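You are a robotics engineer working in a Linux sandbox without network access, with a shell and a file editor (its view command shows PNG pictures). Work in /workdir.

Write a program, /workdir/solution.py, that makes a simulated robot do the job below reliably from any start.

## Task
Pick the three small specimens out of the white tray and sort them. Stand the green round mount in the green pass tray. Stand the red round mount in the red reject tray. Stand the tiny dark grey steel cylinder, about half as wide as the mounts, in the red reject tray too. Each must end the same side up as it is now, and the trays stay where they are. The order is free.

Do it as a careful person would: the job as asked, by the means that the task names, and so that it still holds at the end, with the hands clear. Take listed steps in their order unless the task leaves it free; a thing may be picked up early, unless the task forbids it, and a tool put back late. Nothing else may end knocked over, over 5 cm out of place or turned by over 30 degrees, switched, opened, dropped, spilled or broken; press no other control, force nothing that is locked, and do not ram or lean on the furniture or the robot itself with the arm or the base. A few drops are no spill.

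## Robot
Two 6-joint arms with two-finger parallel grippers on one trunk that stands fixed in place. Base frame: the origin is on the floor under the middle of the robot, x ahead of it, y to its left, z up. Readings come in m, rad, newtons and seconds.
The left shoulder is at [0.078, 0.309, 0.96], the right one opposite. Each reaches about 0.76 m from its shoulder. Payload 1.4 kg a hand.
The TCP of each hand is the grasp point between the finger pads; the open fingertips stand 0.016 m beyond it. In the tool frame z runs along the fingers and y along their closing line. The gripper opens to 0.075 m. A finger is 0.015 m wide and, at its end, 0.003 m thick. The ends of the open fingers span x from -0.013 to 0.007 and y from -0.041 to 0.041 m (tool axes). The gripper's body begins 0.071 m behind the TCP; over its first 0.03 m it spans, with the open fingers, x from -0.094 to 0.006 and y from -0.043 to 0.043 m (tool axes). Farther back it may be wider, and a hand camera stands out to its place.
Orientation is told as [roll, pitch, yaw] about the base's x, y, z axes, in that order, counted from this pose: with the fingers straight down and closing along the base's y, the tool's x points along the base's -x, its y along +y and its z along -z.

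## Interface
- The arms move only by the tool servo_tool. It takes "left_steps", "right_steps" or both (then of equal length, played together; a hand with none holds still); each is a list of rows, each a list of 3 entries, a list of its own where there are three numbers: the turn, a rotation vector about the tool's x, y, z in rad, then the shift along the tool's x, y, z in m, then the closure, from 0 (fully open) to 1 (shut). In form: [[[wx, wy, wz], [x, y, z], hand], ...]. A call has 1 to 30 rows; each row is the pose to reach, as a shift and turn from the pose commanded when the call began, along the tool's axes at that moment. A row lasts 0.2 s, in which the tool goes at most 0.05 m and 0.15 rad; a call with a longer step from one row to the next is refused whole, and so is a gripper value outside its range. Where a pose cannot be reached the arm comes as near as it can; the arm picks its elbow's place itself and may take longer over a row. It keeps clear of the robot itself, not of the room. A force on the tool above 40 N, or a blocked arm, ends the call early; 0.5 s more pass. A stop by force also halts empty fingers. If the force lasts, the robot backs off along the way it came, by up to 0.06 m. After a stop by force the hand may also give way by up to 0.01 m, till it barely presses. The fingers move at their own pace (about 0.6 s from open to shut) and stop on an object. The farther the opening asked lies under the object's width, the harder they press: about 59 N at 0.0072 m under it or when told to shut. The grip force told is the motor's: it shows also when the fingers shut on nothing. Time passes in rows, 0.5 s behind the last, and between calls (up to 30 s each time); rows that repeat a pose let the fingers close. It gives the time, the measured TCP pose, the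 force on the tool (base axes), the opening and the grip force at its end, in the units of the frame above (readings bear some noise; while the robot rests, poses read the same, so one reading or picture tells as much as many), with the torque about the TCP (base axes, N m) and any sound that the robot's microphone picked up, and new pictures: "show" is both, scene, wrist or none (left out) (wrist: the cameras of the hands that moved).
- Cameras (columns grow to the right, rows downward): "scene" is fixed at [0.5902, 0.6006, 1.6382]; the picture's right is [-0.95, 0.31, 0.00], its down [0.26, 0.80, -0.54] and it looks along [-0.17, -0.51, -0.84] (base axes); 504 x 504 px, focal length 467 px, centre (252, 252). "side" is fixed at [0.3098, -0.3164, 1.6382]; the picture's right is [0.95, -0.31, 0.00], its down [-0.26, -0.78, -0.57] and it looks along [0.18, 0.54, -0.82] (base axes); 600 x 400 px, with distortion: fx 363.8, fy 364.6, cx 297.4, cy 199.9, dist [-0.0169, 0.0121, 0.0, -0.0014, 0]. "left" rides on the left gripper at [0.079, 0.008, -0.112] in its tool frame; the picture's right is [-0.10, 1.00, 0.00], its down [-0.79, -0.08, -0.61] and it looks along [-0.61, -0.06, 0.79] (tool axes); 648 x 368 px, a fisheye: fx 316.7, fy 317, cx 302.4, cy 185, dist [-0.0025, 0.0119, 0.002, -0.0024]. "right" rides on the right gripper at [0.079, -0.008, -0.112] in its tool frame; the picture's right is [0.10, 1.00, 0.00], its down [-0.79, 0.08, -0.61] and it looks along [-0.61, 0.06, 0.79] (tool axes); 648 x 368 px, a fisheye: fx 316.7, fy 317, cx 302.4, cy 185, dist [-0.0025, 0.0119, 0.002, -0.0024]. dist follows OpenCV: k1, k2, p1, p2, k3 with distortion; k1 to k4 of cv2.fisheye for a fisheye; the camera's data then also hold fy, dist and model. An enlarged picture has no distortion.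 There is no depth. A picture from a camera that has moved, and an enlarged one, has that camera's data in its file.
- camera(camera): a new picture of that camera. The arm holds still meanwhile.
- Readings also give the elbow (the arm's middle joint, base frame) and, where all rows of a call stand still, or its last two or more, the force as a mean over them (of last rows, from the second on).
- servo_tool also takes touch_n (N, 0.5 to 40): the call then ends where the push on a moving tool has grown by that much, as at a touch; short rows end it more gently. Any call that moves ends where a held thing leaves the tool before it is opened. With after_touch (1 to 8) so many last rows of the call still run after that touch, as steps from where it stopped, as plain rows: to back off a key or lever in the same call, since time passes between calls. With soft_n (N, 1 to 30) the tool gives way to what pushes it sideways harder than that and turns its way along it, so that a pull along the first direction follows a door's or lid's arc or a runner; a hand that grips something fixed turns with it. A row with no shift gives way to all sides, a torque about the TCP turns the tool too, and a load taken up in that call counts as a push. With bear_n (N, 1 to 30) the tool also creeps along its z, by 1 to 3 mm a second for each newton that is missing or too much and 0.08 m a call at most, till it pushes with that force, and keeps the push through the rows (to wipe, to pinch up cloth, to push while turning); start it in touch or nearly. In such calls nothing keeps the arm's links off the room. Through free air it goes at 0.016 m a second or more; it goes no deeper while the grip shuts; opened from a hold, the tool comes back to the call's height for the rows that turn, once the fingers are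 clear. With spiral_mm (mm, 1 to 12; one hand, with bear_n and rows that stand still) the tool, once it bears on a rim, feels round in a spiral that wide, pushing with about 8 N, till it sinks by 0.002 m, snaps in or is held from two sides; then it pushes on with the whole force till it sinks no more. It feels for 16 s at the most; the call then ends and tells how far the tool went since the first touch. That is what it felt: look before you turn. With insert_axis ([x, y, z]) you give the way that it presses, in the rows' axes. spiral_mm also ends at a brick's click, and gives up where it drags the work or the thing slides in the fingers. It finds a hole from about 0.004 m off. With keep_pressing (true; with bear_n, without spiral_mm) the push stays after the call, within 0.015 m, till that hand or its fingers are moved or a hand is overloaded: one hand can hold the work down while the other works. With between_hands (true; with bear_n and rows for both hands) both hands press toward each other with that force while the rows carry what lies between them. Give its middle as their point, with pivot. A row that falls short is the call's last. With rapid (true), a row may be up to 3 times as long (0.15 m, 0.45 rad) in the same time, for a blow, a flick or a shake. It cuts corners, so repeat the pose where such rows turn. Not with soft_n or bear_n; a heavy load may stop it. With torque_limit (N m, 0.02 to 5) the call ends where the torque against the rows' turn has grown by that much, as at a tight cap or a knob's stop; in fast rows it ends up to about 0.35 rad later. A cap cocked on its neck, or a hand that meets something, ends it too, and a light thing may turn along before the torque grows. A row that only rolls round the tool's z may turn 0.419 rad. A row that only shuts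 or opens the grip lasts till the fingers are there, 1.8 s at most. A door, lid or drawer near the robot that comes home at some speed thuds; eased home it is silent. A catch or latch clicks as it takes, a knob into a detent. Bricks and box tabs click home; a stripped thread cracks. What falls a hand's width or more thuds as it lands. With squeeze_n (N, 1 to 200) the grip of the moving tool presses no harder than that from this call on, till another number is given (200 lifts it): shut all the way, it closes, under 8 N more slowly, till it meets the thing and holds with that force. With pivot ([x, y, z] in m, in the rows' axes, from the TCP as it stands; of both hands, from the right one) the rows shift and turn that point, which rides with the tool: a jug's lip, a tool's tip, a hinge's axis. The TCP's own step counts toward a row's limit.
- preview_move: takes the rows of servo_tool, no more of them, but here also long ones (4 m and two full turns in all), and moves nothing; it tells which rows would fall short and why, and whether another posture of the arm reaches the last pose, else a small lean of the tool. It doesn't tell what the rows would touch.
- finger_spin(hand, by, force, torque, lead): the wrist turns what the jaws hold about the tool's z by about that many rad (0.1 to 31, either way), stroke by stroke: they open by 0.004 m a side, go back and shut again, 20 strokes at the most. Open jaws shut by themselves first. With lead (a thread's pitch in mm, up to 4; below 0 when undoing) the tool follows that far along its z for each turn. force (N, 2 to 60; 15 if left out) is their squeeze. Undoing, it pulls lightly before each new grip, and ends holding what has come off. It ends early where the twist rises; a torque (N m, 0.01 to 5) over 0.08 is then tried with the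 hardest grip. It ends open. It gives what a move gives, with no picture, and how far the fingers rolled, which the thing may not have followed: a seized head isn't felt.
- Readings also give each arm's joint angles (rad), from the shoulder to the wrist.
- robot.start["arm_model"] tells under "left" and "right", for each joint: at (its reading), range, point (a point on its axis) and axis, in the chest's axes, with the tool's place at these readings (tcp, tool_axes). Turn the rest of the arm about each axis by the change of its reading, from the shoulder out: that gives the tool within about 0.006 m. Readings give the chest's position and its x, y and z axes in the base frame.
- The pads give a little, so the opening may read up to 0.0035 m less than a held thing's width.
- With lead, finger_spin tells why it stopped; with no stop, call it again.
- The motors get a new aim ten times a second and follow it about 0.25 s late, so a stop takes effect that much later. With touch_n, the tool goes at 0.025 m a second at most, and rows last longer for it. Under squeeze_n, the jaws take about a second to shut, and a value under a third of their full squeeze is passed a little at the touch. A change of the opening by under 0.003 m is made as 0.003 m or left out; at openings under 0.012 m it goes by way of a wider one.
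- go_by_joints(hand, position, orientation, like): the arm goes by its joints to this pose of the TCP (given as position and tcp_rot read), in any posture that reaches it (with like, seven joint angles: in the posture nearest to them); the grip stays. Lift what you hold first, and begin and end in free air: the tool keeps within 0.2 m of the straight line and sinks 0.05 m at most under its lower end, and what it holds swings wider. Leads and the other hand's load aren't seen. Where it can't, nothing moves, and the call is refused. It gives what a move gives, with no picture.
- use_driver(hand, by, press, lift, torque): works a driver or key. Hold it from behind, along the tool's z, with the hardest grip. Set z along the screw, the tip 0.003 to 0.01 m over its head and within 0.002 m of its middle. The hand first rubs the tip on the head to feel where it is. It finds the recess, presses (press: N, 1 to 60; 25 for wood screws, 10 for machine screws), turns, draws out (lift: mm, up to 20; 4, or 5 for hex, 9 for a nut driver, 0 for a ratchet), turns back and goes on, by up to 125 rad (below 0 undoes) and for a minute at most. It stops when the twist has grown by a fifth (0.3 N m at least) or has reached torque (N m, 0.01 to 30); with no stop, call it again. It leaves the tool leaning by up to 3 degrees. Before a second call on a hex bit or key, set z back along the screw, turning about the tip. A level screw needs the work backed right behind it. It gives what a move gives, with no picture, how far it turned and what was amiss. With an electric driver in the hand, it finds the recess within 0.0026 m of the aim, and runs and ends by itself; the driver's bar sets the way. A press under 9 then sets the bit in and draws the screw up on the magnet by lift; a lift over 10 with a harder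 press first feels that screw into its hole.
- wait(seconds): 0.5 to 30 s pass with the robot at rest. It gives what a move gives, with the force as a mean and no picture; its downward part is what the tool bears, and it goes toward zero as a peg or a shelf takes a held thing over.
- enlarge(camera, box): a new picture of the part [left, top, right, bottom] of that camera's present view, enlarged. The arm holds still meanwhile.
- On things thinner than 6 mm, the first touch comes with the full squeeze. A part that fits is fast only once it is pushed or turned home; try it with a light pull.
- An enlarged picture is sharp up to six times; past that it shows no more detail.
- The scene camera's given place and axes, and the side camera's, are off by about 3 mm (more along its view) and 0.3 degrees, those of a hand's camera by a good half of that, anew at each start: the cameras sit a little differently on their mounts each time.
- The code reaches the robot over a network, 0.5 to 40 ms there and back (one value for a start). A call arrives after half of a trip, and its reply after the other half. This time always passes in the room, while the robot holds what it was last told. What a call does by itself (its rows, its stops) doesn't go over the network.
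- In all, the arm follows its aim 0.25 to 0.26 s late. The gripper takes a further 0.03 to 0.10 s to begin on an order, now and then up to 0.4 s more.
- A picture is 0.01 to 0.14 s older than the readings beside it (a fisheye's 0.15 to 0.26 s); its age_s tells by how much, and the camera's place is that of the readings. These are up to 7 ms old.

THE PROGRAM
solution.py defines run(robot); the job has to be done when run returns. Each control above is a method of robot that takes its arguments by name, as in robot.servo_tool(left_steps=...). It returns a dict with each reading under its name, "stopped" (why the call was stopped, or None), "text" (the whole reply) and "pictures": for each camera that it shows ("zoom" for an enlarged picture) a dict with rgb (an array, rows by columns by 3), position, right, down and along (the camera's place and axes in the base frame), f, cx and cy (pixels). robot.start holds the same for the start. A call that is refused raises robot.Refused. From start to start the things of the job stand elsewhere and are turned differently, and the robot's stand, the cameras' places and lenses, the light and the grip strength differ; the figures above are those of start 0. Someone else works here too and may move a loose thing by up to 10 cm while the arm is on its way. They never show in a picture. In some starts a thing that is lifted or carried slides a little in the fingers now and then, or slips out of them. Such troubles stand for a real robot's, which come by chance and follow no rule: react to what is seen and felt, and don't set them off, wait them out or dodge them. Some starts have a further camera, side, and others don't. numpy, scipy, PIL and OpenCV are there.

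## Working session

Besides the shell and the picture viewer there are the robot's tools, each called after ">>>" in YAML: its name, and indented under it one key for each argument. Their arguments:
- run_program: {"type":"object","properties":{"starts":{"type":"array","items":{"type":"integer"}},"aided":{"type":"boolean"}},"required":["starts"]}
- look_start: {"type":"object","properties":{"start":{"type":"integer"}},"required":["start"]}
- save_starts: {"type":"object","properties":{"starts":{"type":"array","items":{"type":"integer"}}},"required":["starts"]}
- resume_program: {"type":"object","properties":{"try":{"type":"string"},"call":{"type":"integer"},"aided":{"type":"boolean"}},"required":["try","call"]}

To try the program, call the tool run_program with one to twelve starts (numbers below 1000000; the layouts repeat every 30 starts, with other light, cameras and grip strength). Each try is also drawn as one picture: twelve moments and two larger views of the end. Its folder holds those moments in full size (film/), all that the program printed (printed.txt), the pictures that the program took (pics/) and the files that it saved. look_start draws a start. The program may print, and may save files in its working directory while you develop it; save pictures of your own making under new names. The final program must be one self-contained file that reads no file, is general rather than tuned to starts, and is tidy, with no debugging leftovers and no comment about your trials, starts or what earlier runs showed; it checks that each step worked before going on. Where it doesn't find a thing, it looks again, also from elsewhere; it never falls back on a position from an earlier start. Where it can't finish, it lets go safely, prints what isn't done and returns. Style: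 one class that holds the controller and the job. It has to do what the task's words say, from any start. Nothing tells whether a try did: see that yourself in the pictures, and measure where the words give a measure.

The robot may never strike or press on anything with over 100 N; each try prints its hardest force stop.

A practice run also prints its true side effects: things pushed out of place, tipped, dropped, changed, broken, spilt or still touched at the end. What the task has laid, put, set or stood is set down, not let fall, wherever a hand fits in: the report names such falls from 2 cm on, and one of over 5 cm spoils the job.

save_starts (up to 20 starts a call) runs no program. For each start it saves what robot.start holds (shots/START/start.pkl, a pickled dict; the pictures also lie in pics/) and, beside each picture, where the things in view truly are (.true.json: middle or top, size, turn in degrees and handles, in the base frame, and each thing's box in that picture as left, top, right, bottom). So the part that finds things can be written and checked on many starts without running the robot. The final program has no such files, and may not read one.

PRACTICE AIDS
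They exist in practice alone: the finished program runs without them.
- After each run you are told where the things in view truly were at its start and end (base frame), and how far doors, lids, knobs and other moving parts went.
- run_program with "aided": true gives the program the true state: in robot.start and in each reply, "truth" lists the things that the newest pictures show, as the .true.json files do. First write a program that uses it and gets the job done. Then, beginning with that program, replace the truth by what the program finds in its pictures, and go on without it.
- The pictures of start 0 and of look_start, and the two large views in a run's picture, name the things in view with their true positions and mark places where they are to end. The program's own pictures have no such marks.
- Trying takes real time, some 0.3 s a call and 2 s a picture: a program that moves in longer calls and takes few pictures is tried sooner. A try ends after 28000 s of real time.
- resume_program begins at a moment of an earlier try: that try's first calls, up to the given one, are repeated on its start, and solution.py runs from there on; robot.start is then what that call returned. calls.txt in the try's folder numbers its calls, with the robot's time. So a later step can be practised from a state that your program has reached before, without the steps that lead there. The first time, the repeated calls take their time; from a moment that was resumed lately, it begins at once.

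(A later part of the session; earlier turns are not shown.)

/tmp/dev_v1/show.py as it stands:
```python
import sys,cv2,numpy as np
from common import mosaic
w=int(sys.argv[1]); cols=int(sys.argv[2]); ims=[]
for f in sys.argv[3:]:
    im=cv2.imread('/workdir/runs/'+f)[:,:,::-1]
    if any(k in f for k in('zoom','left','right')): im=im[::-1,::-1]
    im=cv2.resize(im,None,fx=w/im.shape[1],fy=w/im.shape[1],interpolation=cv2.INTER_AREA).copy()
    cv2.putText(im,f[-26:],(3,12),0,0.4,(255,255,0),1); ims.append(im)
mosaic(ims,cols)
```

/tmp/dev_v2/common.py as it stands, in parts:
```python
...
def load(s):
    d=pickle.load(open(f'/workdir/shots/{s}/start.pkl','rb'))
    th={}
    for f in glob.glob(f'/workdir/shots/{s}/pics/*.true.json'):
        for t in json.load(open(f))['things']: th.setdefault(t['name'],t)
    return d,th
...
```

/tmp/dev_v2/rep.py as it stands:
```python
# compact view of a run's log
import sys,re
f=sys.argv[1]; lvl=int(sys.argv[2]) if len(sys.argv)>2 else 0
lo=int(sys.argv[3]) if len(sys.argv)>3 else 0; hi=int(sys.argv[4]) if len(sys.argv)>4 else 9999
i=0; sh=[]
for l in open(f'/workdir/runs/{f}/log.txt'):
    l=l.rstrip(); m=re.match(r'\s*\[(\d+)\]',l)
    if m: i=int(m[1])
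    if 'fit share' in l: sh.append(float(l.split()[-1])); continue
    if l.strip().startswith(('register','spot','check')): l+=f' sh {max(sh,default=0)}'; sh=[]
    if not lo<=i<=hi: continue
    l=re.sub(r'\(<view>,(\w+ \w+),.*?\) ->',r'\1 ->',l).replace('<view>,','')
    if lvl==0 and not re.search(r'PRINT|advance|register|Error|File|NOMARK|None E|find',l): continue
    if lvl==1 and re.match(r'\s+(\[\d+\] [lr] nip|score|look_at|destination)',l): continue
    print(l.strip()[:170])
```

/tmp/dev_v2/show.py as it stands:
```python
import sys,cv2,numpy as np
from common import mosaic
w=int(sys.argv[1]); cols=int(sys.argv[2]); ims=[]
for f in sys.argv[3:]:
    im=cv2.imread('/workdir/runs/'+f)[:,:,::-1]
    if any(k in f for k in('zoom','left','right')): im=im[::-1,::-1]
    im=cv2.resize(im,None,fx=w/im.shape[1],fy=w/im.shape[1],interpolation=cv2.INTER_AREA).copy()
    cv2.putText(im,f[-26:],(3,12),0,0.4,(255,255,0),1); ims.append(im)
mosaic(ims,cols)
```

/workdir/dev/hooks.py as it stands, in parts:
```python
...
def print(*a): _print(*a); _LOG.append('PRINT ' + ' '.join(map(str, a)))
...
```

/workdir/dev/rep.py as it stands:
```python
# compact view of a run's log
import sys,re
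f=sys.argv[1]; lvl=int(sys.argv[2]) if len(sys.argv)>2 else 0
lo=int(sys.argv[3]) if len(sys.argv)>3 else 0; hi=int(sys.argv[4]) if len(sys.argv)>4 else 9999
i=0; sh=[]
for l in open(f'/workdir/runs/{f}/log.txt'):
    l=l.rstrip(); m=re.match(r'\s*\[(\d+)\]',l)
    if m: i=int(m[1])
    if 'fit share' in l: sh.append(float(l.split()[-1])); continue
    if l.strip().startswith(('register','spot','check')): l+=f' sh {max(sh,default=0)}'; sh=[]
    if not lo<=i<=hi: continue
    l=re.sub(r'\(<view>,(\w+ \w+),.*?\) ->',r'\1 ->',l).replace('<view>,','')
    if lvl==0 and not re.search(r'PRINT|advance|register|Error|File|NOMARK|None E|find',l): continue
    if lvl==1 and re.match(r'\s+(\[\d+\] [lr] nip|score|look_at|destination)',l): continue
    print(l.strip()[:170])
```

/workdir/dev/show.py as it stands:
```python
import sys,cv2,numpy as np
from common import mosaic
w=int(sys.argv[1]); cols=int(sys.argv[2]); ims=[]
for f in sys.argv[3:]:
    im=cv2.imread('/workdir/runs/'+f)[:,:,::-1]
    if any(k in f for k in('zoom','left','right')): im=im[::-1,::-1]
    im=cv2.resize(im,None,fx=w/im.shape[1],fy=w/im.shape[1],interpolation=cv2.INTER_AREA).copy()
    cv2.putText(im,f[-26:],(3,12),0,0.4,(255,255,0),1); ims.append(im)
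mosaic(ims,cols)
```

>>> run_program:
  starts: [1,5,6,7,8,9]

```text
start 1: the program ran to its end; ended at 247 s after 173 calls; force stops 0; side effects: bright mount tipped; polished resin mount was let fall 3 cm into its place; picture: runs/009_start1/film.png
truly, at the start (base frame, m): etched resin mount middle [0.523, 0.117, 0.814], turned -61.0 degrees; green pass tray middle [0.532, -0.355, 0.811], turned -179.0 degrees; polished resin mount middle [0.577, 0.065, 0.814], turned -101.0 degrees; red reject tray middle [0.523, -0.167, 0.811], turned -175.0 degrees; bolt section middle [0.53, 0.015, 0.809], turned 180.0 degrees; spectrometer power switch middle [0.615, -0.07, 0.885], turned to 0.0 degrees (shut 0.0, open 70.0); spectrometer setting sample middle [0.57, 0.385, 0.807], turned -100.0 degrees; white mount tray middle [0.55, 0.065, 0.807], turned -90.0 degrees; micro tester start button middle [0.703, -0.43, 0.865], slid to -0.0 (shut 0.0, open 0.003)
truly, at the end (base frame, m): etched resin mount middle [0.542, -0.359, 0.814], turned -106.0 degrees; green pass tray middle [0.532, -0.355, 0.811], turned -179.0 degrees; polished resin mount middle [0.523, -0.002, 0.819], turned 12.0 degrees; red reject tray middle [0.523, -0.167, 0.811], turned -175.0 degrees; bolt section middle [0.504, -0.167, 0.809], turned 151.0 degrees; spectrometer setting sample middle [0.57, 0.385, 0.807], turned -100.0 degrees; steel test disc middle [0.543, -0.638, 0.811], turned -93.0 degrees; steel test disc middle [0.543, -0.7, 0.811], turned -109.0 degrees; steel test disc middle [0.597, -0.638, 0.811], turned -106.0 degrees
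truly, parts that move: spectrometer power switch turns from 0 (shut) to 70 (open) degrees: 0 at the start, 0 to 0 on the way, 0 at the end; micro tester start button slides from 0 (shut) to 3 (open) mm: -0 at the start, -0 to -0 on the way, -0 at the end; micro tester power switch turns from 0 (shut) to 70 (open) degrees: 0 at the start, 0 to 0 on the way, 0 at the end; spectrometer spark button slides from 0 (shut) to 3 (open) mm: -0 at the start, -0 to -0 on the way, -0 at the end; second hardness bench drawer slides from 0 (shut) to 380 (open) mm: 0 at the start, 0 to 0 on the way, 0 at the end; third hardness bench drawer slides from 0 (shut) to 380 (open) mm: 0 at the start, 0 to 0 on the way, 0 at the end; diamond plunger slides from 0 (shut) to 35 (open) mm: 0 at the start, 0 to 0 on the way, 0 at the end
Trouble: the steel cylinder is not where it was.
Trouble: the red mount is not between the fingers.
Trouble: the red mount is not between the fingers.
Trouble: the right hand was stopped (stopped in row 6 (right hand): the held thing left the tool; the commanded pose is now the measured one).
Trouble: the red mount is not where it was.
Trouble: the red mount is not where it was.
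Trouble: the red mount is not where it was.
Not done: the red mount is not in the red tray.

start 5: the program ran to its end; ended at 288 s after 216 calls; force stops 0; side effects: none; picture: runs/009_start5/film.png
truly, at the start (base frame, m): etched resin mount middle [0.473, 0.285, 0.814], turned -61.0 degrees; green pass tray middle [0.57, -0.261, 0.811], turned 38.0 degrees; polished resin mount middle [0.527, 0.233, 0.814], turned -101.0 degrees; red reject tray middle [0.485, 0.019, 0.811], turned -26.0 degrees; bolt section middle [0.48, 0.183, 0.809], turned -180.0 degrees; spectrometer power switch middle [0.565, -0.07, 0.885], turned to 0.0 degrees (shut 0.0, open 70.0); spectrometer setting sample middle [0.52, 0.553, 0.807], turned -100.0 degrees; spectrometer spark button middle [0.573, 0.15, 0.89], slid to -0.0 (shut 0.0, open 0.003); white mount tray middle [0.5, 0.233, 0.807], turned -90.0 degrees
truly, at the end (base frame, m): etched resin mount middle [0.48, 0.182, 0.814], turned -15.0 degrees; green pass tray middle [0.57, -0.261, 0.811], turned 38.0 degrees; polished resin mount middle [0.505, -0.005, 0.814], turned -106.0 degrees; red reject tray middle [0.485, 0.019, 0.811], turned -26.0 degrees; bolt section middle [0.466, 0.027, 0.809], turned 176.0 degrees; spectrometer setting sample middle [0.52, 0.553, 0.807], turned -100.0 degrees; steel test disc middle [0.493, -0.638, 0.811], turned -93.0 degrees; white mount tray middle [0.5, 0.233, 0.807], turned -90.0 degrees; steel test disc middle [0.547, -0.638, 0.811], turned -106.0 degrees; steel test disc middle [0.493, -0.7, 0.811], turned -109.0 degrees; blue disc tray middle [0.52, -0.7, 0.807], turned -90.0 degrees; micro tester start button middle [0.653, -0.43, 0.865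], slid to -0.0 (shut 0.0, open 0.003); micro tester power switch middle [0.645, -0.52, 0.858], turned to 0.0 degrees (shut 0.0, open 70.0); steel test disc middle [0.547, -0.7, 0.811], turned -110.0 degrees; steel test disc middle [0.493, -0.762, 0.811], turned -90.0 degrees; spectrometer spark button middle [0.573, 0.15, 0.89], slid to -0.0 (shut 0.0, open 0.003)
truly, parts that move: spectrometer power switch turns from 0 (shut) to 70 (open) degrees: 0 at the start, 0 to 0 on the way, 0 at the end; spectrometer spark button slides from 0 (shut) to 3 (open) mm: -0 at the start, -0 to -0 on the way, -0 at the end; micro tester start button slides from 0 (shut) to 3 (open) mm: -0 at the start, -0 to -0 on the way, -0 at the end; micro tester power switch turns from 0 (shut) to 70 (open) degrees: 0 at the start, 0 to 0 on the way, 0 at the end; second hardness bench drawer slides from 0 (shut) to 380 (open) mm: 0 at the start, 0 to 0 on the way, 0 at the end; spark stand clamp lever turns from -4 (shut) to 100 (open) degrees: 100 at the start, 100 to 100 on the way, 100 at the end; third hardness bench drawer slides from 0 (shut) to 380 (open) mm: 0 at the start, 0 to 0 on the way, 0 at the end
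Trouble: the red mount is not where it was.
Trouble: the green mount is not where it was.
Trouble: the green mount is not where it was.
Trouble: the green mount is not where it was.
Trouble: the green mount is not where it was.
Trouble: the green mount is not where it was.
Trouble: the green mount is not where it was.
Not done: the green mount is not in the green tray.

start 6: the program ran to its end; ended at 175 s after 135 calls; force stops 0; side effects: none; picture: runs/009_start6/film.png
truly, at the start (base frame, m): etched resin mount middle [0.423, 0.215, 0.814], turned -61.0 degrees; green pass tray middle [0.49, -0.307, 0.811], turned -21.0 degrees; polished resin mount middle [0.477, 0.163, 0.814], turned -101.0 degrees; red reject tray middle [0.417, -0.045, 0.811], turned -79.0 degrees; bolt section middle [0.43, 0.113, 0.809], turned -180.0 degrees; spectrometer setting sample middle [0.47, 0.483, 0.807], turned -100.0 degrees; spectrometer power switch middle [0.515, -0.12, 0.885], turned to 0.0 degrees (shut 0.0, open 70.0); spectrometer spark button middle [0.523, 0.1, 0.89], slid to -0.0 (shut 0.0, open 0.003); white mount tray middle [0.45, 0.163, 0.807], turned -90.0 degrees; microscope picture button middle [0.603, 0.68, 0.865], slid to -0.0 (shut 0.0, open 0.003)
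truly, at the end (base frame, m): etched resin mount middle [0.497, -0.306, 0.814], turned -122.0 degrees; green pass tray middle [0.49, -0.307, 0.811], turned -21.0 degrees; polished resin mount middle [0.416, -0.079, 0.814], turned -102.0 degrees; red reject tray middle [0.417, -0.045, 0.811], turned -79.0 degrees; bolt section middle [0.408, -0.028, 0.809], turned -179.0 degrees; spectrometer setting sample middle [0.47, 0.483, 0.807], turned -100.0 degrees; steel test disc middle [0.443, -0.688, 0.811], turned -93.0 degrees; micro tester start button middle [0.603, -0.48, 0.865], slid to -0.0 (shut 0.0, open 0.003); micro tester power switch middle [0.595, -0.57, 0.858], turned to 0.0 degrees (shut 0.0, open 70.0); steel test disc middle [0.497, -0.688, 0.811], turned -106.0 degrees; white mount tray middle [0.45, 0.163, 0.807], turned -90.0 degrees; steel test disc middle [0.443, -0.75, 0.811], turned -109.0 degrees; spectrometer power switch middle [0.515, -0.12, 0.885], turned to 0.0 degrees (shut 0.0, open 70.0); blue disc tray middle [0.47, -0.75, 0.807], turned -90.0 degrees; third hardness bench drawer middle [0.54, -0.41, 0.665], slid to 0.0 (shut 0.0, open 0.38); steel test disc middle [0.497, -0.75, 0.811], turned -110.0 degrees
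truly, parts that move: spectrometer power switch turns from 0 (shut) to 70 (open) degrees: 0 at the start, 0 to 0 on the way, 0 at the end; spectrometer spark button slides from 0 (shut) to 3 (open) mm: -0 at the start, -0 to -0 on the way, -0 at the end; microscope picture button slides from 0 (shut) to 3 (open) mm: -0 at the start, -0 to -0 on the way, -0 at the end; micro tester start button slides from 0 (shut) to 3 (open) mm: -0 at the start, -0 to -0 on the way, -0 at the end; micro tester power switch turns from 0 (shut) to 70 (open) degrees: 0 at the start, 0 to 0 on the way, 0 at the end; third hardness bench drawer slides from 0 (shut) to 380 (open) mm: 0 at the start, 0 to 0 on the way, 0 at the end; second hardness bench drawer slides from 0 (shut) to 380 (open) mm: 0 at the start, 0 to 0 on the way, 0 at the end; spark stand clamp lever turns from -4 (shut) to 100 (open) degrees: 100 at the start, 100 to 100 on the way, 100 at the end
Trouble: the steel cylinder is not where it was.

start 7: the program ran to its end; ended at 150 s after 120 calls; force stops 0; side effects: none; picture: runs/009_start7/film.png
truly, at the start (base frame, m): etched resin mount middle [0.423, 0.336, 0.814], turned -61.0 degrees; green pass tray middle [0.446, -0.21, 0.811], turned 129.0 degrees; polished resin mount middle [0.477, 0.284, 0.814], turned -101.0 degrees; red reject tray middle [0.435, 0.001, 0.811], turned 155.0 degrees; bolt section middle [0.43, 0.234, 0.809], turned 180.0 degrees; white mount tray middle [0.45, 0.284, 0.807], turned -90.0 degrees; spectrometer spark button middle [0.523, 0.2, 0.89], slid to -0.0 (shut 0.0, open 0.003); spectrometer power switch middle [0.515, -0.02, 0.885], turned to 0.0 degrees (shut 0.0, open 70.0); second hardness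 bench drawer middle [0.54, 0.31, 0.665], slid to 0.0 (shut 0.0, open 0.38); spectrometer setting sample middle [0.47, 0.604, 0.807], turned -100.0 degrees
truly, at the end (base frame, m): etched resin mount middle [0.429, -0.186, 0.814], turned -109.0 degrees; green pass tray middle [0.446, -0.21, 0.811], turned 129.0 degrees; polished resin mount middle [0.454, -0.022, 0.814], turned -104.0 degrees; red reject tray middle [0.435, 0.001, 0.811], turned 155.0 degrees; bolt section middle [0.416, 0.009, 0.809], turned 174.0 degrees; steel test disc middle [0.443, -0.588, 0.811], turned -93.0 degrees; white mount tray middle [0.45, 0.284, 0.807], turned -90.0 degrees; steel test disc middle [0.443, -0.65, 0.811], turned -109.0 degrees; spectrometer setting sample middle [0.47, 0.604, 0.807], turned -100.0 degrees; steel test disc middle [0.497, -0.588, 0.811], turned -106.0 degrees; blue disc tray middle [0.47, -0.65, 0.807], turned -90.0 degrees; steel test disc middle [0.497, -0.65, 0.811], turned -110.0 degrees; micro tester power switch middle [0.595, -0.47, 0.858], turned to 0.0 degrees (shut 0.0, open 70.0); steel test disc middle [0.443, -0.712, 0.811], turned -90.0 degrees; spectrometer spark button middle [0.523, 0.2, 0.89], slid to -0.0 (shut 0.0, open 0.003); micro tester start button middle [0.603, -0.38, 0.865], slid to -0.0 (shut 0.0, open 0.003)
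truly, parts that move: spectrometer spark button slides from 0 (shut) to 3 (open) mm: -0 at the start, -0 to -0 on the way, -0 at the end; spectrometer power switch turns from 0 (shut) to 70 (open) degrees: 0 at the start, 0 to 0 on the way, 0 at the end; second hardness bench drawer slides from 0 (shut) to 380 (open) mm: 0 at the start, 0 to 0 on the way, 0 at the end; micro tester power switch turns from 0 (shut) to 70 (open) degrees: 0 at the start, 0 to 0 on the way, 0 at the end; micro tester start button slides from 0 (shut) to 3 (open) mm: -0 at the start, -0 to -0 on the way, -0 at the end; third hardness bench drawer slides from 0 (shut) to 380 (open) mm: 0 at the start, 0 to 0 on the way, 0 at the end
Trouble: the green mount is not where it was.

start 8: the program ran to its end; ended at 152 s after 124 calls; force stops 0; side effects: none; picture: runs/009_start8/film.png
truly, at the start (base frame, m): etched resin mount middle [0.423, 0.096, 0.814], turned -61.0 degrees; green pass tray middle [0.52, -0.397, 0.811], turned -11.0 degrees; polished resin mount middle [0.477, 0.044, 0.814], turned -101.0 degrees; red reject tray middle [0.438, -0.169, 0.811], turned 25.0 degrees; bolt section middle [0.43, -0.006, 0.809], turned 180.0 degrees; spectrometer setting sample middle [0.47, 0.364, 0.807], turned -100.0 degrees; spectrometer power switch middle [0.515, -0.02, 0.885], turned to 0.0 degrees (shut 0.0, open 70.0); spectrometer spark button middle [0.523, 0.2, 0.89], slid to -0.0 (shut 0.0, open 0.003); white mount tray middle [0.45, 0.044, 0.807], turned -90.0 degrees; micro tester start button middle [0.603, -0.38, 0.865], slid to -0.0 (shut 0.0, open 0.003); micro tester power switch middle [0.595, -0.47, 0.858], turned to 0.0 degrees (shut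 0.0, open 70.0); third hardness bench drawer middle [0.54, -0.31, 0.665], slid to 0.0 (shut 0.0, open 0.38); second hardness bench drawer middle [0.54, 0.31, 0.665], slid to 0.0 (shut 0.0, open 0.38); steel test disc middle [0.443, -0.588, 0.811], turned -93.0 degrees; steel test disc middle [0.497, -0.588, 0.811], turned -106.0 degrees
truly, at the end (base frame, m): etched resin mount middle [0.531, -0.4, 0.814], turned -122.0 degrees; green pass tray middle [0.52, -0.397, 0.811], turned -11.0 degrees; polished resin mount middle [0.477, -0.156, 0.814], turned -101.0 degrees; red reject tray middle [0.438, -0.17, 0.811], turned 25.0 degrees; bolt section middle [0.425, -0.176, 0.809], turned 180.0 degrees; spectrometer setting sample middle [0.47, 0.364, 0.807], turned -100.0 degrees; steel test disc middle [0.443, -0.588, 0.811], turned -93.0 degrees; steel test disc middle [0.497, -0.588, 0.811], turned -106.0 degrees; steel test disc middle [0.443, -0.65, 0.811], turned -109.0 degrees; blue disc tray middle [0.47, -0.65, 0.807], turned -90.0 degrees; micro tester power switch middle [0.595, -0.47, 0.858], turned to 0.0 degrees (shut 0.0, open 70.0); steel test disc middle [0.497, -0.65, 0.811], turned -110.0 degrees; micro tester start button middle [0.603, -0.38, 0.865], slid to -0.0 (shut 0.0, open 0.003); spectrometer spark button middle [0.523, 0.2, 0.89], slid to -0.0 (shut 0.0, open 0.003); steel test disc middle [0.443, -0.712, 0.811], turned -90.0 degrees; steel test disc middle [0.497, -0.712, 0.811], turned -97.0 degrees
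truly, parts that move: spectrometer power switch turns from 0 (shut) to 70 (open) degrees: 0 at the start, 0 to 0 on the way, 0 at the end; spectrometer spark button slides from 0 (shut) to 3 (open) mm: -0 at the start, -0 to -0 on the way, -0 at the end; micro tester start button slides from 0 (shut) to 3 (open) mm: -0 at the start, -0 to -0 on the way, -0 at the end; micro tester power switch turns from 0 (shut) to 70 (open) degrees: 0 at the start, 0 to 0 on the way, 0 at the end; third hardness bench drawer slides from 0 (shut) to 380 (open) mm: 0 at the start, 0 to 0 on the way, 0 at the end; second hardness bench drawer slides from 0 (shut) to 380 (open) mm: 0 at the start, 0 to 0 on the way, 0 at the end; diamond plunger slides from 0 (shut) to 35 (open) mm: 0 at the start, 0 to 0 on the way, 0 at the end

start 9: the program ran to its end; ended at 140 s after 116 calls; force stops 0; side effects: none; picture: runs/009_start9/film.png
truly, at the start (base frame, m): etched resin mount middle [0.473, 0.362, 0.814], turned -61.0 degrees; green pass tray middle [0.496, -0.105, 0.811], turned -113.0 degrees; polished resin mount middle [0.527, 0.31, 0.814], turned -101.0 degrees; red reject tray middle [0.499, 0.121, 0.811], turned -114.0 degrees; bolt section middle [0.48, 0.26, 0.809], turned 180.0 degrees; spectrometer power switch middle [0.565, -0.07, 0.885], turned to 0.0 degrees (shut 0.0, open 70.0); spectrometer spark button middle [0.573, 0.15, 0.89], slid to -0.0 (shut 0.0, open 0.003); spectrometer setting sample middle [0.52, 0.63, 0.807], turned -100.0 degrees; white mount tray middle [0.5, 0.31, 0.807], turned -90.0 degrees
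truly, at the end (base frame, m): etched resin mount middle [0.487, -0.111, 0.814], turned -47.0 degrees; green pass tray middle [0.496, -0.105, 0.811], turned -113.0 degrees; polished resin mount middle [0.513, 0.135, 0.814], turned -102.0 degrees; red reject tray middle [0.499, 0.121, 0.811], turned -114.0 degrees; bolt section middle [0.493, 0.096, 0.809], turned 179.0 degrees; white mount tray middle [0.5, 0.31, 0.807], turned -90.0 degrees; steel test disc middle [0.493, -0.638, 0.811], turned -93.0 degrees; spectrometer setting sample middle [0.52, 0.63, 0.807], turned -100.0 degrees; steel test disc middle [0.493, -0.7, 0.811], turned -109.0 degrees; steel test disc middle [0.547, -0.638, 0.811], turned -106.0 degrees; blue disc tray middle [0.52, -0.7, 0.807], turned -90.0 degrees; micro tester power switch middle [0.645, -0.52, 0.858], turned to 0.0 degrees (shut 0.0, open 70.0); micro tester start button middle [0.653, -0.43, 0.865], slid to -0.0 (shut 0.0, open 0.003); steel test disc middle [0.547, -0.7, 0.811], turned -110.0 degrees; steel test disc middle [0.493, -0.762, 0.811], turned -90.0 degrees; spectrometer spark button middle [0.573, 0.15, 0.89], slid to -0.0 (shut 0.0, open 0.003)
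truly, parts that move: spectrometer power switch turns from 0 (shut) to 70 (open) degrees: 0 at the start, 0 to 0 on the way, 0 at the end; spectrometer spark button slides from 0 (shut) to 3 (open) mm: -0 at the start, -0 to -0 on the way, -0 at the end; micro tester start button slides from 0 (shut) to 3 (open) mm: -0 at the start, -0 to -0 on the way, -0 at the end; micro tester power switch turns from 0 (shut) to 70 (open) degrees: 0 at the start, 0 to 0 on the way, 0 at the end; second hardness bench drawer slides from 0 (shut) to 380 (open) mm: 0 at the start, 0 to 0 on the way, 0 at the end; spark stand clamp lever turns from -4 (shut) to 100 (open) degrees: 100 at the start, 100 to 100 on the way, 100 at the end; microscope picture button slides from 0 (shut) to 3 (open) mm: -0 at the start, -0 to -0 on the way, -0 at the end; third hardness bench drawer slides from 0 (shut) to 380 (open) mm: 0 at the start, 0 to 0 on the way, 0 at the end
```

```bash
cd /workdir/dev; python3 rep.py 009_start1 2 | sed 's/ gap.*//' | awk '/advance \(red/{f=1} f' | grep -v 'destination\|look_at\|pic {' | head -120
```

```text
[55] t72.3 advance (red mount)
plan (<red mount [582.1, 58.1, 804.0] 0 >) -> R
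[56] r nip [458.0, 56.2, 897.1] lag [-0.7, -2.3, 2.1] F [-3.8, -5.6, -1.3]
register (R,white tray) -> True E [-1.7, 3.9, -1.0] d [10.6, -22.7, -17.2] nip [466.7, 42.9, 897.6] <white tray [553.7, 58.3, 800.0] 90 > sh 1.0
score 0.98 mark 1.00 [581.2, 58.1, 804.0]
spot red mount -> <red mount [582.5, 58.3, 803.9] 0 > sh 0
score 0.90 mark 1.00 [526.2, 110.6, 804.0]
spot green mount -> <green mount [530.0, 111.8, 801.3] 0 > sh 0
plan (<red mount [582.5, 58.3, 804.0] 0 >) -> R
[57] t75.3 pick (R,red mount)
[58] r nip [467.4, 43.7, 898.2] lag [-0.1, -1.5, 2.7] F [-1.5, -2.6, -0.5]
[59] r nip [581.0, 57.7, 859.4] lag [-1.6, -0.5, 5.4] F [-6.1, -4.3, -0.9]
[60] r nip [582.0, 58.0, 852.7] lag [-1.7, -0.6, 4.6] F [-5.0, -4.2, 0.4]
score 0.97 mark 1.00 [584.2, 55.8, 807.0]
spot red mount -> <red mount [582.9, 55.1, 807.1] 0 > sh 0
measure (R,red mount) -> None E [-1.7, 3.9, -1.0] d [10.6, -22.7, -20.2] nip [582.0, 58.0, 849.6]
approach (R,red mount) -> <grip 46 15 0.005 0.044>
[62] r nip [584.9, 58.8, 838.0] lag [0.3, 2.3, 10.1] F [1.0, 0.7, 1.1]
[63] r nip [582.1, 54.8, 822.6] lag [-0.9, 1.3, 5.0] F [1.2, 2.2, 1.3]
[64] r nip [582.4, 54.4, 820.6] lag [-0.6, 0.9, 4.6] F [0.2, 1.6, 0.5]
lower (R,[582.9, 55.1, 821.0]) -> False
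score 0.93 mark 1.00 [602.1, 62.6, 795.0]
spot red mount -> <red mount [611.4, 67.0, 791.6] 0 > sh 0
measure (R,red mount) -> None E [-1.7, 3.9, -1.0] d [10.6, -22.7, -15.7] nip [582.4, 54.4, 825.1]
PRINT Trouble: the red mount is not between the fingers.
[65] t84.6 free (L)
[65] t84.6 free (R)
[66] r nip [578.8, 51.2, 825.7] lag [-3.9, -2.1, -13.5] F [-1.1, 0.1, -2.1]
[67] r nip [580.1, 52.0, 843.4] lag [-2.6, -1.3, -14.1] F [-0.7, -0.7, -2.3]
[67] t87.0 advance (red mount)
plan (<red mount [590.7, 60.2, 804.0] 0 >) -> L
[68] r nip [537.2, 54.1, 891.2] lag [1.9, 0.7, -7.9] F [3.2, 1.9, -1.8]
[69] r nip [278.4, -449.1, 970.2] lag [-1.6, 0.9, -3.9] F [0.1, 2.2, -2.0]
[70] l nip [456.9, 58.8, 896.4] lag [-1.8, 0.6, 1.4] F [-3.8, 3.7, -0.8]
[71] l nip [457.2, 57.7, 897.1] lag [-1.5, -0.5, 2.1] F [-3.5, 2.6, 0.1]
check_camera (L) -> None [-3.4, 0.0, 4.3] sh 1.0
register (L,white tray) -> True E [-0.3, -1.6, 0.1] d [0.5, -7.9, 1.6] nip [458.1, 49.7, 898.8] <white tray [553.7, 58.3, 800.0] 90 > sh 1.0
score 0.97 mark 1.00 [582.0, 58.5, 804.0]
spot red mount -> <red mount [582.0, 58.2, 804.0] 0 > sh 0
score 0.94 mark 1.00 [525.3, 110.2, 804.0]
spot green mount -> <green mount [530.4, 111.2, 800.9] 0 > sh 0
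plan (<red mount [582.0, 58.2, 804.0] 0 >) -> R
[73] t99.0 advance (red mount)
plan (<red mount [582.0, 58.2, 804.0] 0 >) -> R
[74] l nip [278.7, 448.6, 965.4] lag [-1.2, -1.4, -4.6] F [-0.2, -2.5, -2.2]
[75] r nip [457.8, 58.6, 904.8] lag [-0.9, 0.1, 5.7] F [-3.6, -5.3, -1.5]
register (R,white tray) -> True E [-1.8, 3.9, -1.1] d [11.2, -22.8, -17.6] nip [458.4, 58.4, 903.0] <white tray [553.7, 58.3, 800.0] 90 > sh 1.0
score 0.98 mark 1.00 [582.8, 58.2, 804.0]
spot red mount -> <red mount [582.7, 58.2, 803.7] 0 > sh 0
score 0.95 mark 1.00 [525.3, 109.9, 804.0]
spot green mount -> <green mount [530.4, 111.4, 801.0] 0 > sh 0
plan (<red mount [582.7, 58.2, 804.0] 0 >) -> R
[76] t111.1 pick (R,red mount)
[77] r nip [581.1, 59.4, 865.2] lag [-1.7, 1.1, 7.1] F [3.3, 3.8, 1.0]
[78] r nip [584.8, 60.3, 860.3] lag [0.7, 2.8, 12.7] F [-0.6, 0.0, 3.1]
[79] r nip [582.2, 57.4, 846.9] lag [-0.1, 1.7, 6.0] F [0.4, 0.2, 1.9]
score 0.93 mark 1.00 [584.3, 55.7, 807.0]
spot red mount -> <red mount [583.1, 55.1, 807.0] 0 > sh 0
measure (R,red mount) -> None E [-1.8, 3.9, -1.1] d [11.2, -22.8, -20.6] nip [582.2, 57.4, 843.9]
approach (R,red mount) -> <grip 46 15 0.005 0.044>
[81] r nip [584.5, 56.2, 835.1] lag [1.3, 2.2, 10.9] F [-0.5, -0.4, 2.4]
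[82] r nip [583.8, 55.2, 825.9] lag [1.8, 2.1, 10.2] F [0.4, 1.0, 2.5]
[83] r nip [582.3, 54.0, 821.1] lag [0.8, 1.1, 8.4] F [0.2, 0.0, 2.0]
lower (R,[583.1, 55.1, 821.0]) -> False
score 0.92 mark 1.00 [601.5, 61.8, 795.0]
spot red mount -> <red mount [610.6, 66.7, 791.7] 0 > sh 0
measure (R,red mount) -> None E [-1.8, 3.9, -1.1] d [11.2, -22.8, -15.8] nip [582.3, 54.0, 825.9]
PRINT Trouble: the red mount is not between the fingers.
[84] t120.0 free (L)
[84] t120.0 free (R)
[85] r nip [579.2, 50.9, 827.0] lag [-2.0, -1.8, -8.4] F [-3.8, -2.2, -2.6]
[86] r nip [580.3, 51.3, 838.8] lag [-0.8, -1.4, -13.6] F [0.2, -0.3, -2.6]
[87] r nip [580.0, 51.4, 844.6] lag [-1.1, -1.3, -13.0] F [-0.4, 0.5, -2.7]
[87] t123.3 advance (green mount)
plan (<green mount [530.4, 111.4, 804.0] 0 >) -> R
[88] r nip [458.7, 60.5, 890.2] lag [0.2, 2.2, -7.8] F [3.8, 6.2, 1.1]
register (R,white tray) -> True E [-1.8, 4.0, -1.0] d [10.9, -23.0, -18.5] nip [458.4, 60.3, 887.4] <white tray [553.7, 58.3, 800.0] 90 > sh 0.99
score 0.99 mark 1.00 [582.0, 58.0, 804.0]
spot red mount -> <red mount [581.0, 58.0, 804.6] 0 > sh 0
score 0.95 mark 1.00 [526.2, 110.5, 804.0]
spot green mount -> <green mount [529.0, 111.0, 801.8] 0 > sh 0
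plan (<green mount [529.0, 111.0, 804.0] 0 >) -> R
[89] t125.5 pick (R,green mount)
[90] r nip [456.9, 58.3, 886.3] lag [-1.2, 0.3, -8.9] F [-0.2, 0.5, -2.8]
[91] r nip [527.2, 109.5, 861.4] lag [-1.9, -1.4, 4.4] F [-4.5, -4.2, -0.2]
[92] r nip [528.7, 110.8, 852.8] lag [-1.8, -1.3, 3.3] F [-4.7, -4.1, -0.3]
score 0.89 mark 1.00 [529.0, 109.4, 807.0]
spot green mount -> <green mount [529.5, 109.7, 805.6] 0 > sh 0
measure (R,green mount) -> None E [-1.8, 4.0, -1.0] d [10.9, -23.0, -20.1] nip [528.7, 110.8, 851.2]
approach (R,green mount) -> <grip 46 45 0.005 0.038>
[94] r nip [531.6, 113.2, 840.0] lag [0.3, 1.7, 10.1] F [0.0, 1.2, 1.5]
[95] r nip [529.8, 110.8, 827.7] lag [0.2, 2.1, 9.2] F [-0.4, 0.6, 1.7]
[96] r nip [529.2, 109.8, 823.6] lag [-0.1, 1.9, 9.1] F [-1.0, -0.5, 1.0]
[97] r nip [529.6, 109.5, 821.2] lag [0.3, 1.6, 9.3] F [3.7, 2.5, 1.1]
lower (R,[529.5, 109.7, 821.0]) -> False
score 0.81 mark 1.00 [528.7, 113.1, 804.0]
spot green mount -> <green mount [527.7, 109.3, 804.9] 0 > sh 0
measure (R,green mount) -> None E [-1.8, 4.0, -1.0] d [10.9, -23.0, -20.6] nip [529.6, 109.5, 820.7]
[99] r nip [529.5, 109.7, 814.6] lag [1.1, 1.3, 10.2] F [0.3, -0.2, 2.1]
[100] r nip [529.2, 109.8, 810.9] lag [1.7, 1.0, 9.8] F [0.5, 0.9, 2.2]
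[101] r nip [528.8, 110.1, 808.0] lag [1.3, 1.3, 8.8] F [-0.1, -1.1, 1.5]
lower (R,[528.5, 110.1, 809.0]) -> False
[102] r nip [528.8, 110.2, 806.2] lag [1.3, 1.4, 7.0] F [-0.2, -0.9, 2.1]
[103] r nip [523.3, 105.6, 816.1] lag [-3.7, -2.8, -16.6] F [-0.6, 0.3, -2.5]
[104] r nip [525.5, 106.3, 840.2] lag [-1.5, -2.1, -16.4] F [-0.2, 0.0, -2.6]
[104] t144.6 place (R)
[106] r nip [502.9, -357.8, 852.3] lag [0.1, 2.0, -4.1] F [4.4, -0.6, -0.2]
register (R,green tray) -> True E [2.3, 4.8, -0.8] d [10.9, -23.0, -15.4] nip [502.7, -356.6, 857.5] <green tray [542.6, -381.7, 800.0] 2 > sh 0.78
[107] t151.8 set_down (R,[542.6, -381.7, 804.0],<grip 46 -0 0.005 0.044>)
[108] r nip [540.2, -377.7, 857.2] lag [-2.5, 3.8, 0.8] F [-3.7, 1.1, 1.0]
[109] r nip [539.8, -381.4, 847.8] lag [-4.6, 3.4, -1.2] F [-4.3, 1.5, -0.7]
[110] r nip [544.8, -383.1, 829.6] lag [0.2, 1.7, 3.8] F [-0.4, 0.4, 1.3]
[111] r nip [544.9, -383.7, 816.2] lag [0.3, 1.2, 2.8] F [1.2, 0.1, 1.2]
[112] r nip [544.7, -383.4, 812.6] lag [0.1, 1.5, 3.5] F [-0.5, 0.8, 1.5]
[113] r nip [544.9, -383.6, 809.3] lag [0.4, 1.3, 3.2] F [-0.2, -0.3, 2.3]
[114] r nip [545.4, -383.7, 807.4] lag [0.8, 1.2, 4.3] F [-0.6, -0.1, 2.2]
[115] r nip [546.1, -384.2, 805.5] lag [1.5, 0.7, 5.4] F [-1.2, 0.1, 1.6]
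[116] r nip [548.7, -385.0, 805.9] lag [3.9, -0.1, 8.7] F [-1.0, 0.7, 2.5]
[117] r nip [551.7, -385.2, 806.1] lag [6.7, -0.3, 11.8] F [-0.6, -1.0, 3.6]
[118] r nip [551.6, -385.1, 806.7] lag [6.6, -0.2, 6.0] F [-0.2, 0.7, 1.1]
```

View /workdir/runs/009_start1/film.png

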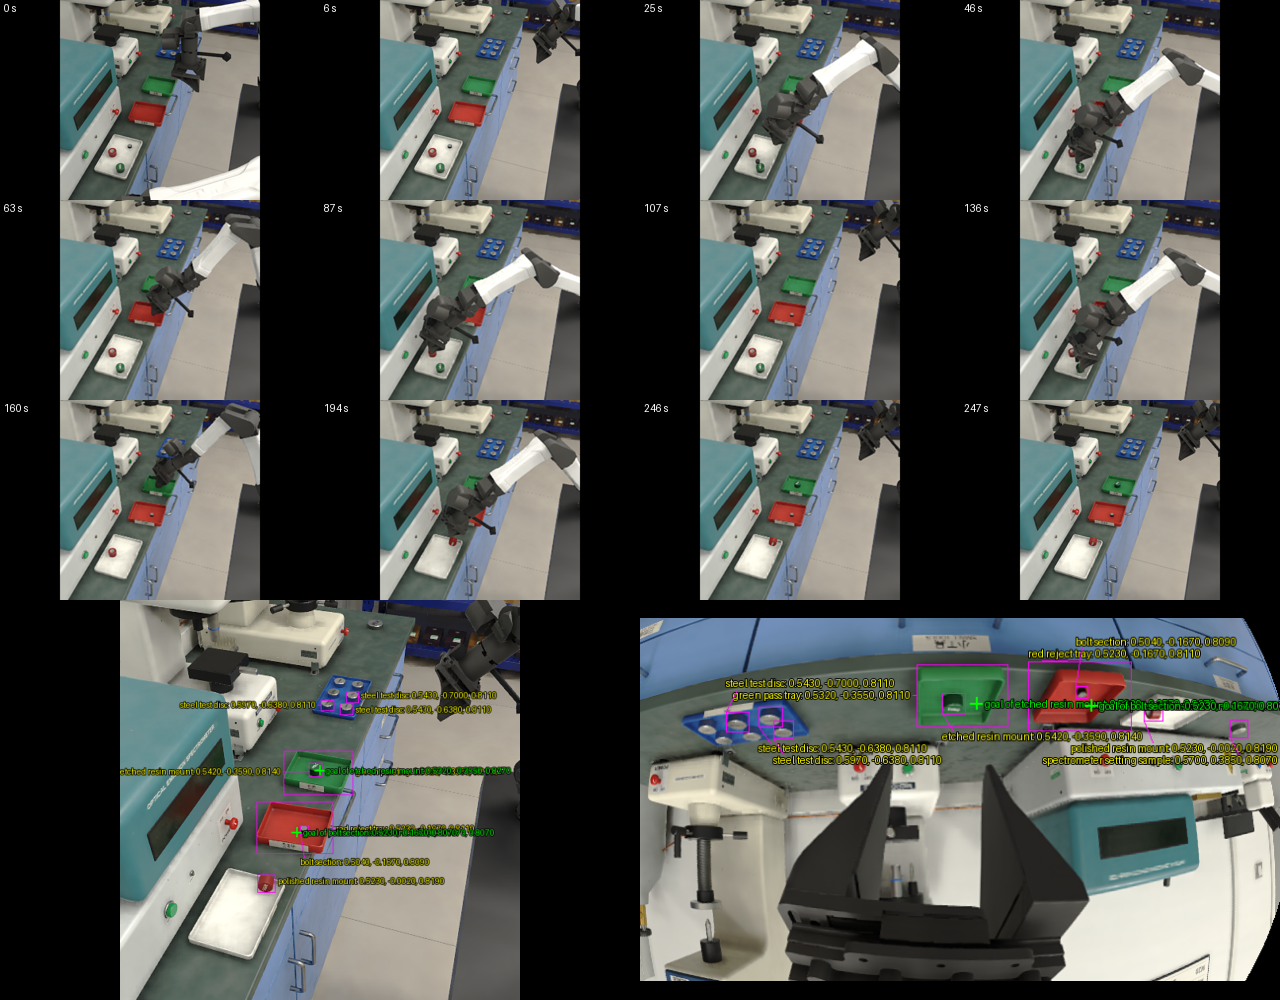

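```bash
cd /workdir/dev; python3 rep.py 009_start1 2 124 175 | grep -v 'destination\|look_at\|pic {\|free\|plan' | cut -c1-130 | head -70; python3 rep.py 009_start5 2 | grep -B3 PRINT | grep 'score\|pic'; ls ../runs/009_start1/pics | grep png | tr '\n' ' '; ls ../runs/009_start5/pics | grep png | tail -32| tr '\n' ' '
```

```text
register (R,white tray) -> True E [-1.8, 3.8, -1.0] d [11.4, -23.2, -17.2] nip [459.6, 56.6, 895.9] <white tray [553.7, 58.3, 800.
score 0.99 mark 1.00 [582.0, 58.0, 804.0]
spot red mount -> <red mount [580.9, 58.3, 804.6] 0 > sh 0
[124] t172.8 pick (R,red mount)
[125] r nip [459.5, 57.1, 895.5] lag [-0.1, -0.0, 2.2] F [-3.4, -4.7, -0.9] gap 0.0439 0.1
[126] r nip [578.9, 55.0, 858.0] lag [-2.1, -3.2, 4.0] F [-10.2, -8.2, -0.3] gap 0.0439 0.0
[127] r nip [581.2, 57.7, 853.0] lag [-1.4, -3.1, 3.8] F [-4.9, -4.2, 0.1] gap 0.0439 0.0
score 0.94 mark 1.00 [585.1, 55.8, 807.0]
spot red mount -> <red mount [582.9, 54.9, 807.6] 0 > sh 0
measure (R,red mount) -> None E [-1.8, 3.8, -1.0] d [11.4, -23.2, -20.8] nip [581.2, 57.7, 849.4]
approach (R,red mount) -> <grip 46 15 0.005 0.044>
[129] r nip [583.5, 59.3, 838.2] lag [-0.5, 0.6, 9.6] F [-0.3, 0.4, 1.8] gap 0.0439 0.0
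[130] r nip [583.0, 56.6, 827.5] lag [-0.5, 1.5, 9.2] F [-0.4, 1.1, 2.0] gap 0.0439 0.1
[131] r nip [583.8, 55.3, 824.0] lag [0.4, 1.5, 9.6] F [0.2, 1.1, 1.5] gap 0.0439 0.0
[132] r nip [583.6, 54.8, 818.9] lag [0.2, 1.1, 7.5] F [0.5, 0.3, 0.9] gap 0.0439 0.0
lower (R,[582.9, 54.9, 821.0]) -> False
score 0.92 mark 1.00 [602.9, 62.4, 795.0]
spot red mount -> <red mount [596.8, 59.7, 798.0] 0 > sh 0
measure (R,red mount) -> None E [-1.8, 3.8, -1.0] d [11.4, -23.2, -18.5] nip [583.6, 54.8, 821.3]
[134] r nip [582.7, 54.3, 809.5] lag [-3.1, -0.6, 3.2] F [-4.3, -3.9, -0.1] gap 0.0439 0.0
lower (R,[586.8, 56.5, 809.0]) -> False
[135] r nip [584.2, 55.3, 811.7] lag [-1.7, 0.4, 5.4] F [-6.3, -5.1, 0.6] gap 0.0292 26.8
[136] r nip [582.1, 53.2, 822.3] lag [-3.4, -1.4, -12.1] F [-1.4, -1.0, -2.1] gap 0.0292 27.6
[137] r nip [581.8, 52.4, 835.3] lag [-3.6, -2.2, -16.8] F [-0.1, 0.1, -3.3] gap 0.0292 26.7
[138] r nip [583.3, 53.6, 843.2] lag [-2.2, -1.1, -13.6] F [-1.3, -0.3, -1.9] gap 0.0292 27.1
[138] t189.9 place (R)
[139] r nip [550.1, 52.5, 846.3] lag [-3.2, -0.9, -10.4] F [5.9, 4.6, -0.5] gap 0.0292 26.7
PRINT Trouble: the right hand was stopped (stopped in row 6 (right hand): the held thing left the tool; the commanded pose is now 
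[140] t193.6 advance (red mount)
[140] t193.6 find (red mount)
[141] r nip [491.1, -6.7, 882.9] lag [4.1, 2.0, -2.1] F [3.6, 3.2, -0.6] gap 0.0 29.5
[142] r nip [280.5, -450.4, 972.1] lag [0.6, -0.4, -1.4] F [-0.1, 2.8, -1.7] gap 0.0 29.7
score 0.95 mark 0.00 [528.7, -12.9, 804.0]
spot red mount -> <red mount [529.5, -13.8, 803.4] 0 NOMARK> sh 0
[143] t199.0 advance (red mount)
[144] r nip [459.8, 58.8, 904.8] lag [1.2, 0.2, 6.3] F [-3.7, -5.9, -0.9] gap 0.0 29.8
register (R,white tray) -> True E [-1.8, 3.7, -1.1] d [10.9, -22.7, -18.2] nip [459.3, 59.3, 905.1] <white tray [553.7, 58.3, 800.
score 0.73 mark 0.72 [529.5, -9.7, 804.0]
spot red mount -> <red mount [536.7, -11.5, 802.1] 0 > sh 0
[145] t204.2 pick (R,red mount)
[146] r nip [459.5, 60.6, 905.4] lag [1.3, 1.6, 6.6] F [0.6, 0.2, 1.3] gap 0.0443 0.1
[147] r nip [537.3, -11.4, 867.7] lag [0.3, 0.0, 10.0] F [-0.2, 0.6, 1.5] gap 0.0443 0.2
[148] r nip [537.9, -11.0, 855.1] lag [1.4, 0.5, 10.0] F [-0.8, 0.0, 3.1] gap 0.0443 0.1
score 0.80 mark 0.00 [554.2, -13.2, 795.0]
spot red mount -> None sh 0
PRINT Trouble: the red mount is not where it was.
[149] t210.5 advance (red mount)
[149] t210.5 find (red mount)
[150] r nip [490.6, -11.0, 871.1] lag [2.0, 0.5, -3.8] F [3.9, 3.7, 0.4] gap 0.0443 0.0
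[151] r nip [281.7, -448.3, 971.3] lag [1.7, 1.7, -2.3] F [0.3, 2.2, -3.1] gap 0.0443 0.0
score 0.94 mark 0.00 [528.7, -13.2, 804.0]
spot red mount -> <red mount [529.5, -14.0, 803.4] 0 NOMARK> sh 0
[152] t215.9 advance (red mount)
[153] r nip [458.8, 57.4, 904.7] lag [0.0, -1.2, 6.1] F [-2.3, -6.1, -2.0] gap 0.0443 0.0
register (R,white tray) -> True E [-1.8, 3.7, -1.0] d [11.0, -22.7, -18.2] nip [458.8, 57.3, 904.7] <white tray [553.7, 58.3, 800.
score 0.76 mark 0.67 [530.3, -9.9, 804.0]
spot red mount -> <red mount [536.2, -11.3, 802.3] 0 > sh 0
[154] t221.1 pick (R,red mount)
[155] r nip [537.8, -13.5, 868.4] lag [1.3, -2.3, 10.7] F [-0.9, -1.1, 1.2] gap 0.0443 0.0
[156] r nip [537.5, -11.8, 855.6] lag [2.3, -2.4, 11.0] F [2.2, 3.0, 2.4] gap 0.0443 0.1
score 0.49 mark 1.00 [557.1, -11.3, 801.0]
spot red mount -> None sh 0
PRINT Trouble: the red mount is not where it was.
[157] t225.5 advance (red mount)
[157] t225.5 find (red mount)
[158] r nip [490.3, -6.3, 873.0] lag [2.9, 3.1, -0.9] F [4.7, 3.2, 0.4] gap 0.0443 0.0
[159] r nip [280.8, -450.7, 973.0] lag [0.9, -0.7, -0.6] F [0.6, 1.8, -2.4] gap 0.0443 0.1
score 0.95 mark 0.00 [528.7, -13.0, 804.0]
spot red mount -> <red mount [529.5, -13.9, 803.4] 0 NOMARK> sh 0
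[160] t230.8 advance (red mount)
[48] pic {'camera': 'left', 'box': [212, 0, 376, 164]}
score 0.08 mark 1.00 [509.7, 212.2, 795.0]
[127] pic {'camera': 'right', 'box': [199, 11, 395, 207]}
score 0.46 mark 1.00 [486.7, 184.5, 804.0]
[143] pic {'camera': 'right', 'box': [200, 10, 396, 206]}
score 0.50 mark 1.00 [486.9, 185.3, 804.0]
[159] pic {'camera': 'right', 'box': [200, 20, 394, 214]}
score 0.44 mark 0.96 [482.1, 177.9, 807.0]
[175] pic {'camera': 'right', 'box': [198, 10, 395, 207]}
score 0.48 mark 1.00 [491.7, 190.5, 804.0]
[189] pic {'camera': 'right', 'box': [199, 11, 394, 206]}
score 0.52 mark 1.00 [480.5, 176.6, 807.0]
[205] pic {'camera': 'right', 'box': [198, 10, 394, 206]}
score 0.52 mark 1.00 [497.4, 199.2, 798.0]
[216] pic {'camera': 'scene', 'box': [219, 228, 340, 349]}
score 0.89 mark 1.00 [510.2, -8.0, 804.0]
000_left.png 000_right.png 000_scene.png 000_side.png 004_scene.png 005_side.png 006_zoom.png 007_scene.png 008_side.png 009_scene.png 010_side.png 014_zoom.png 015_right.png 020_zoom.png 023_zoom.png 027_zoom.png 030_right.png 035_zoom.png 039_zoom.png 050_right.png 066_zoom.png 069_right.png 074_zoom.png 078_zoom.png 088_zoom.png 089_left.png 093_right.png 098_zoom.png 102_zoom.png 108_right.png 113_zoom.png 119_zoom.png 130_right.png 146_zoom.png 149_right.png 153_zoom.png 159_zoom.png 170_zoom.png 173_right.png 177_zoom.png 181_zoom.png 183_right.png 186_zoom.png 190_zoom.png 192_right.png 195_zoom.png 199_scene.png 200_side.png 201_scene.png 202_side.png 203_zoom.png 204_zoom.png 119_left.png 133_zoom.png 139_zoom.png 140_right.png 145_zoom.png 150_zoom.png 156_zoom.png 159_right.png 162_zoom.png 169_zoom.png 176_zoom.png 178_right.png 181_zoom.png 187_zoom.png 193_zoom.png 195_right.png 198_zoom.png 205_zoom.png 210_zoom.png 213_right.png 216_zoom.png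 220_zoom.png 226_zoom.png 228_right.png 231_zoom.png 238_zoom.png 244_scene.png 245_side.png 246_scene.png 247_side.png 248_zoom.png 249_zoom.png 
```

```bash
cd /workdir/dev; python3 show.py 320 4 009_start1/pics/078_zoom.png 009_start1/pics/170_zoom.png 009_start1/pics/177_zoom.png 009_start1/pics/186_zoom.png 009_start5/pics/145_zoom.png 009_start5/pics/156_zoom.png 009_start5/pics/176_zoom.png 009_start1/pics/173_right.png; for s in 1 5 6 7 8 9; do python3 replay.py ../runs/009_start$s >/dev/null; done; python3 - <<'E'
import pickle
R=pickle.load(open('../runs/009_start1/rec.pkl','rb'))
print(R[140][2]['text'])
E
```

```text
t: 193.6
left_position: [0.2735, 0.4585, 0.9821]
left_tcp_rot: [0.012, -0.672, -0.003]
left_force: [0.4, -1.0, 0.0]
left_torque: [0.01, -0.03, -0.01]
left_finger_gap: 0.0601
left_gripper_force: 0.0
left_joint angles: [-0.826, -0.368, 0.0, 2.185, 0.822, 1.103, -0.703]
left_elbow: [0.009, 0.245, 1.2059]
right_position: [0.5163, 0.0134, 0.8809]
right_tcp_rot: [-0.002, -0.84, 0.21]
right_force: [0.4, 0.4, -1.8]
right_torque: [0.02, -0.01, 0.02]
right_finger_gap: 0.0
right_gripper_force: 29.8
right_joint angles: [0.679, 0.654, 0.0, 1.529, 0.175, 1.915, 0.326]
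right_elbow: [0.2012, -0.1861, 1.1688]
right joints allow a turn about the tool's z of: [1.745, -2.443]
chest position: [-0.0001, 0.0, 0.9601]
chest axes: [[1.0, 0.0, 0.0], [0.0, 1.0, 0.0], [0.0, 0.0, 1.0]]
stopped in row 6 (right hand): the held thing left the tool; the commanded pose is now the measured one
```

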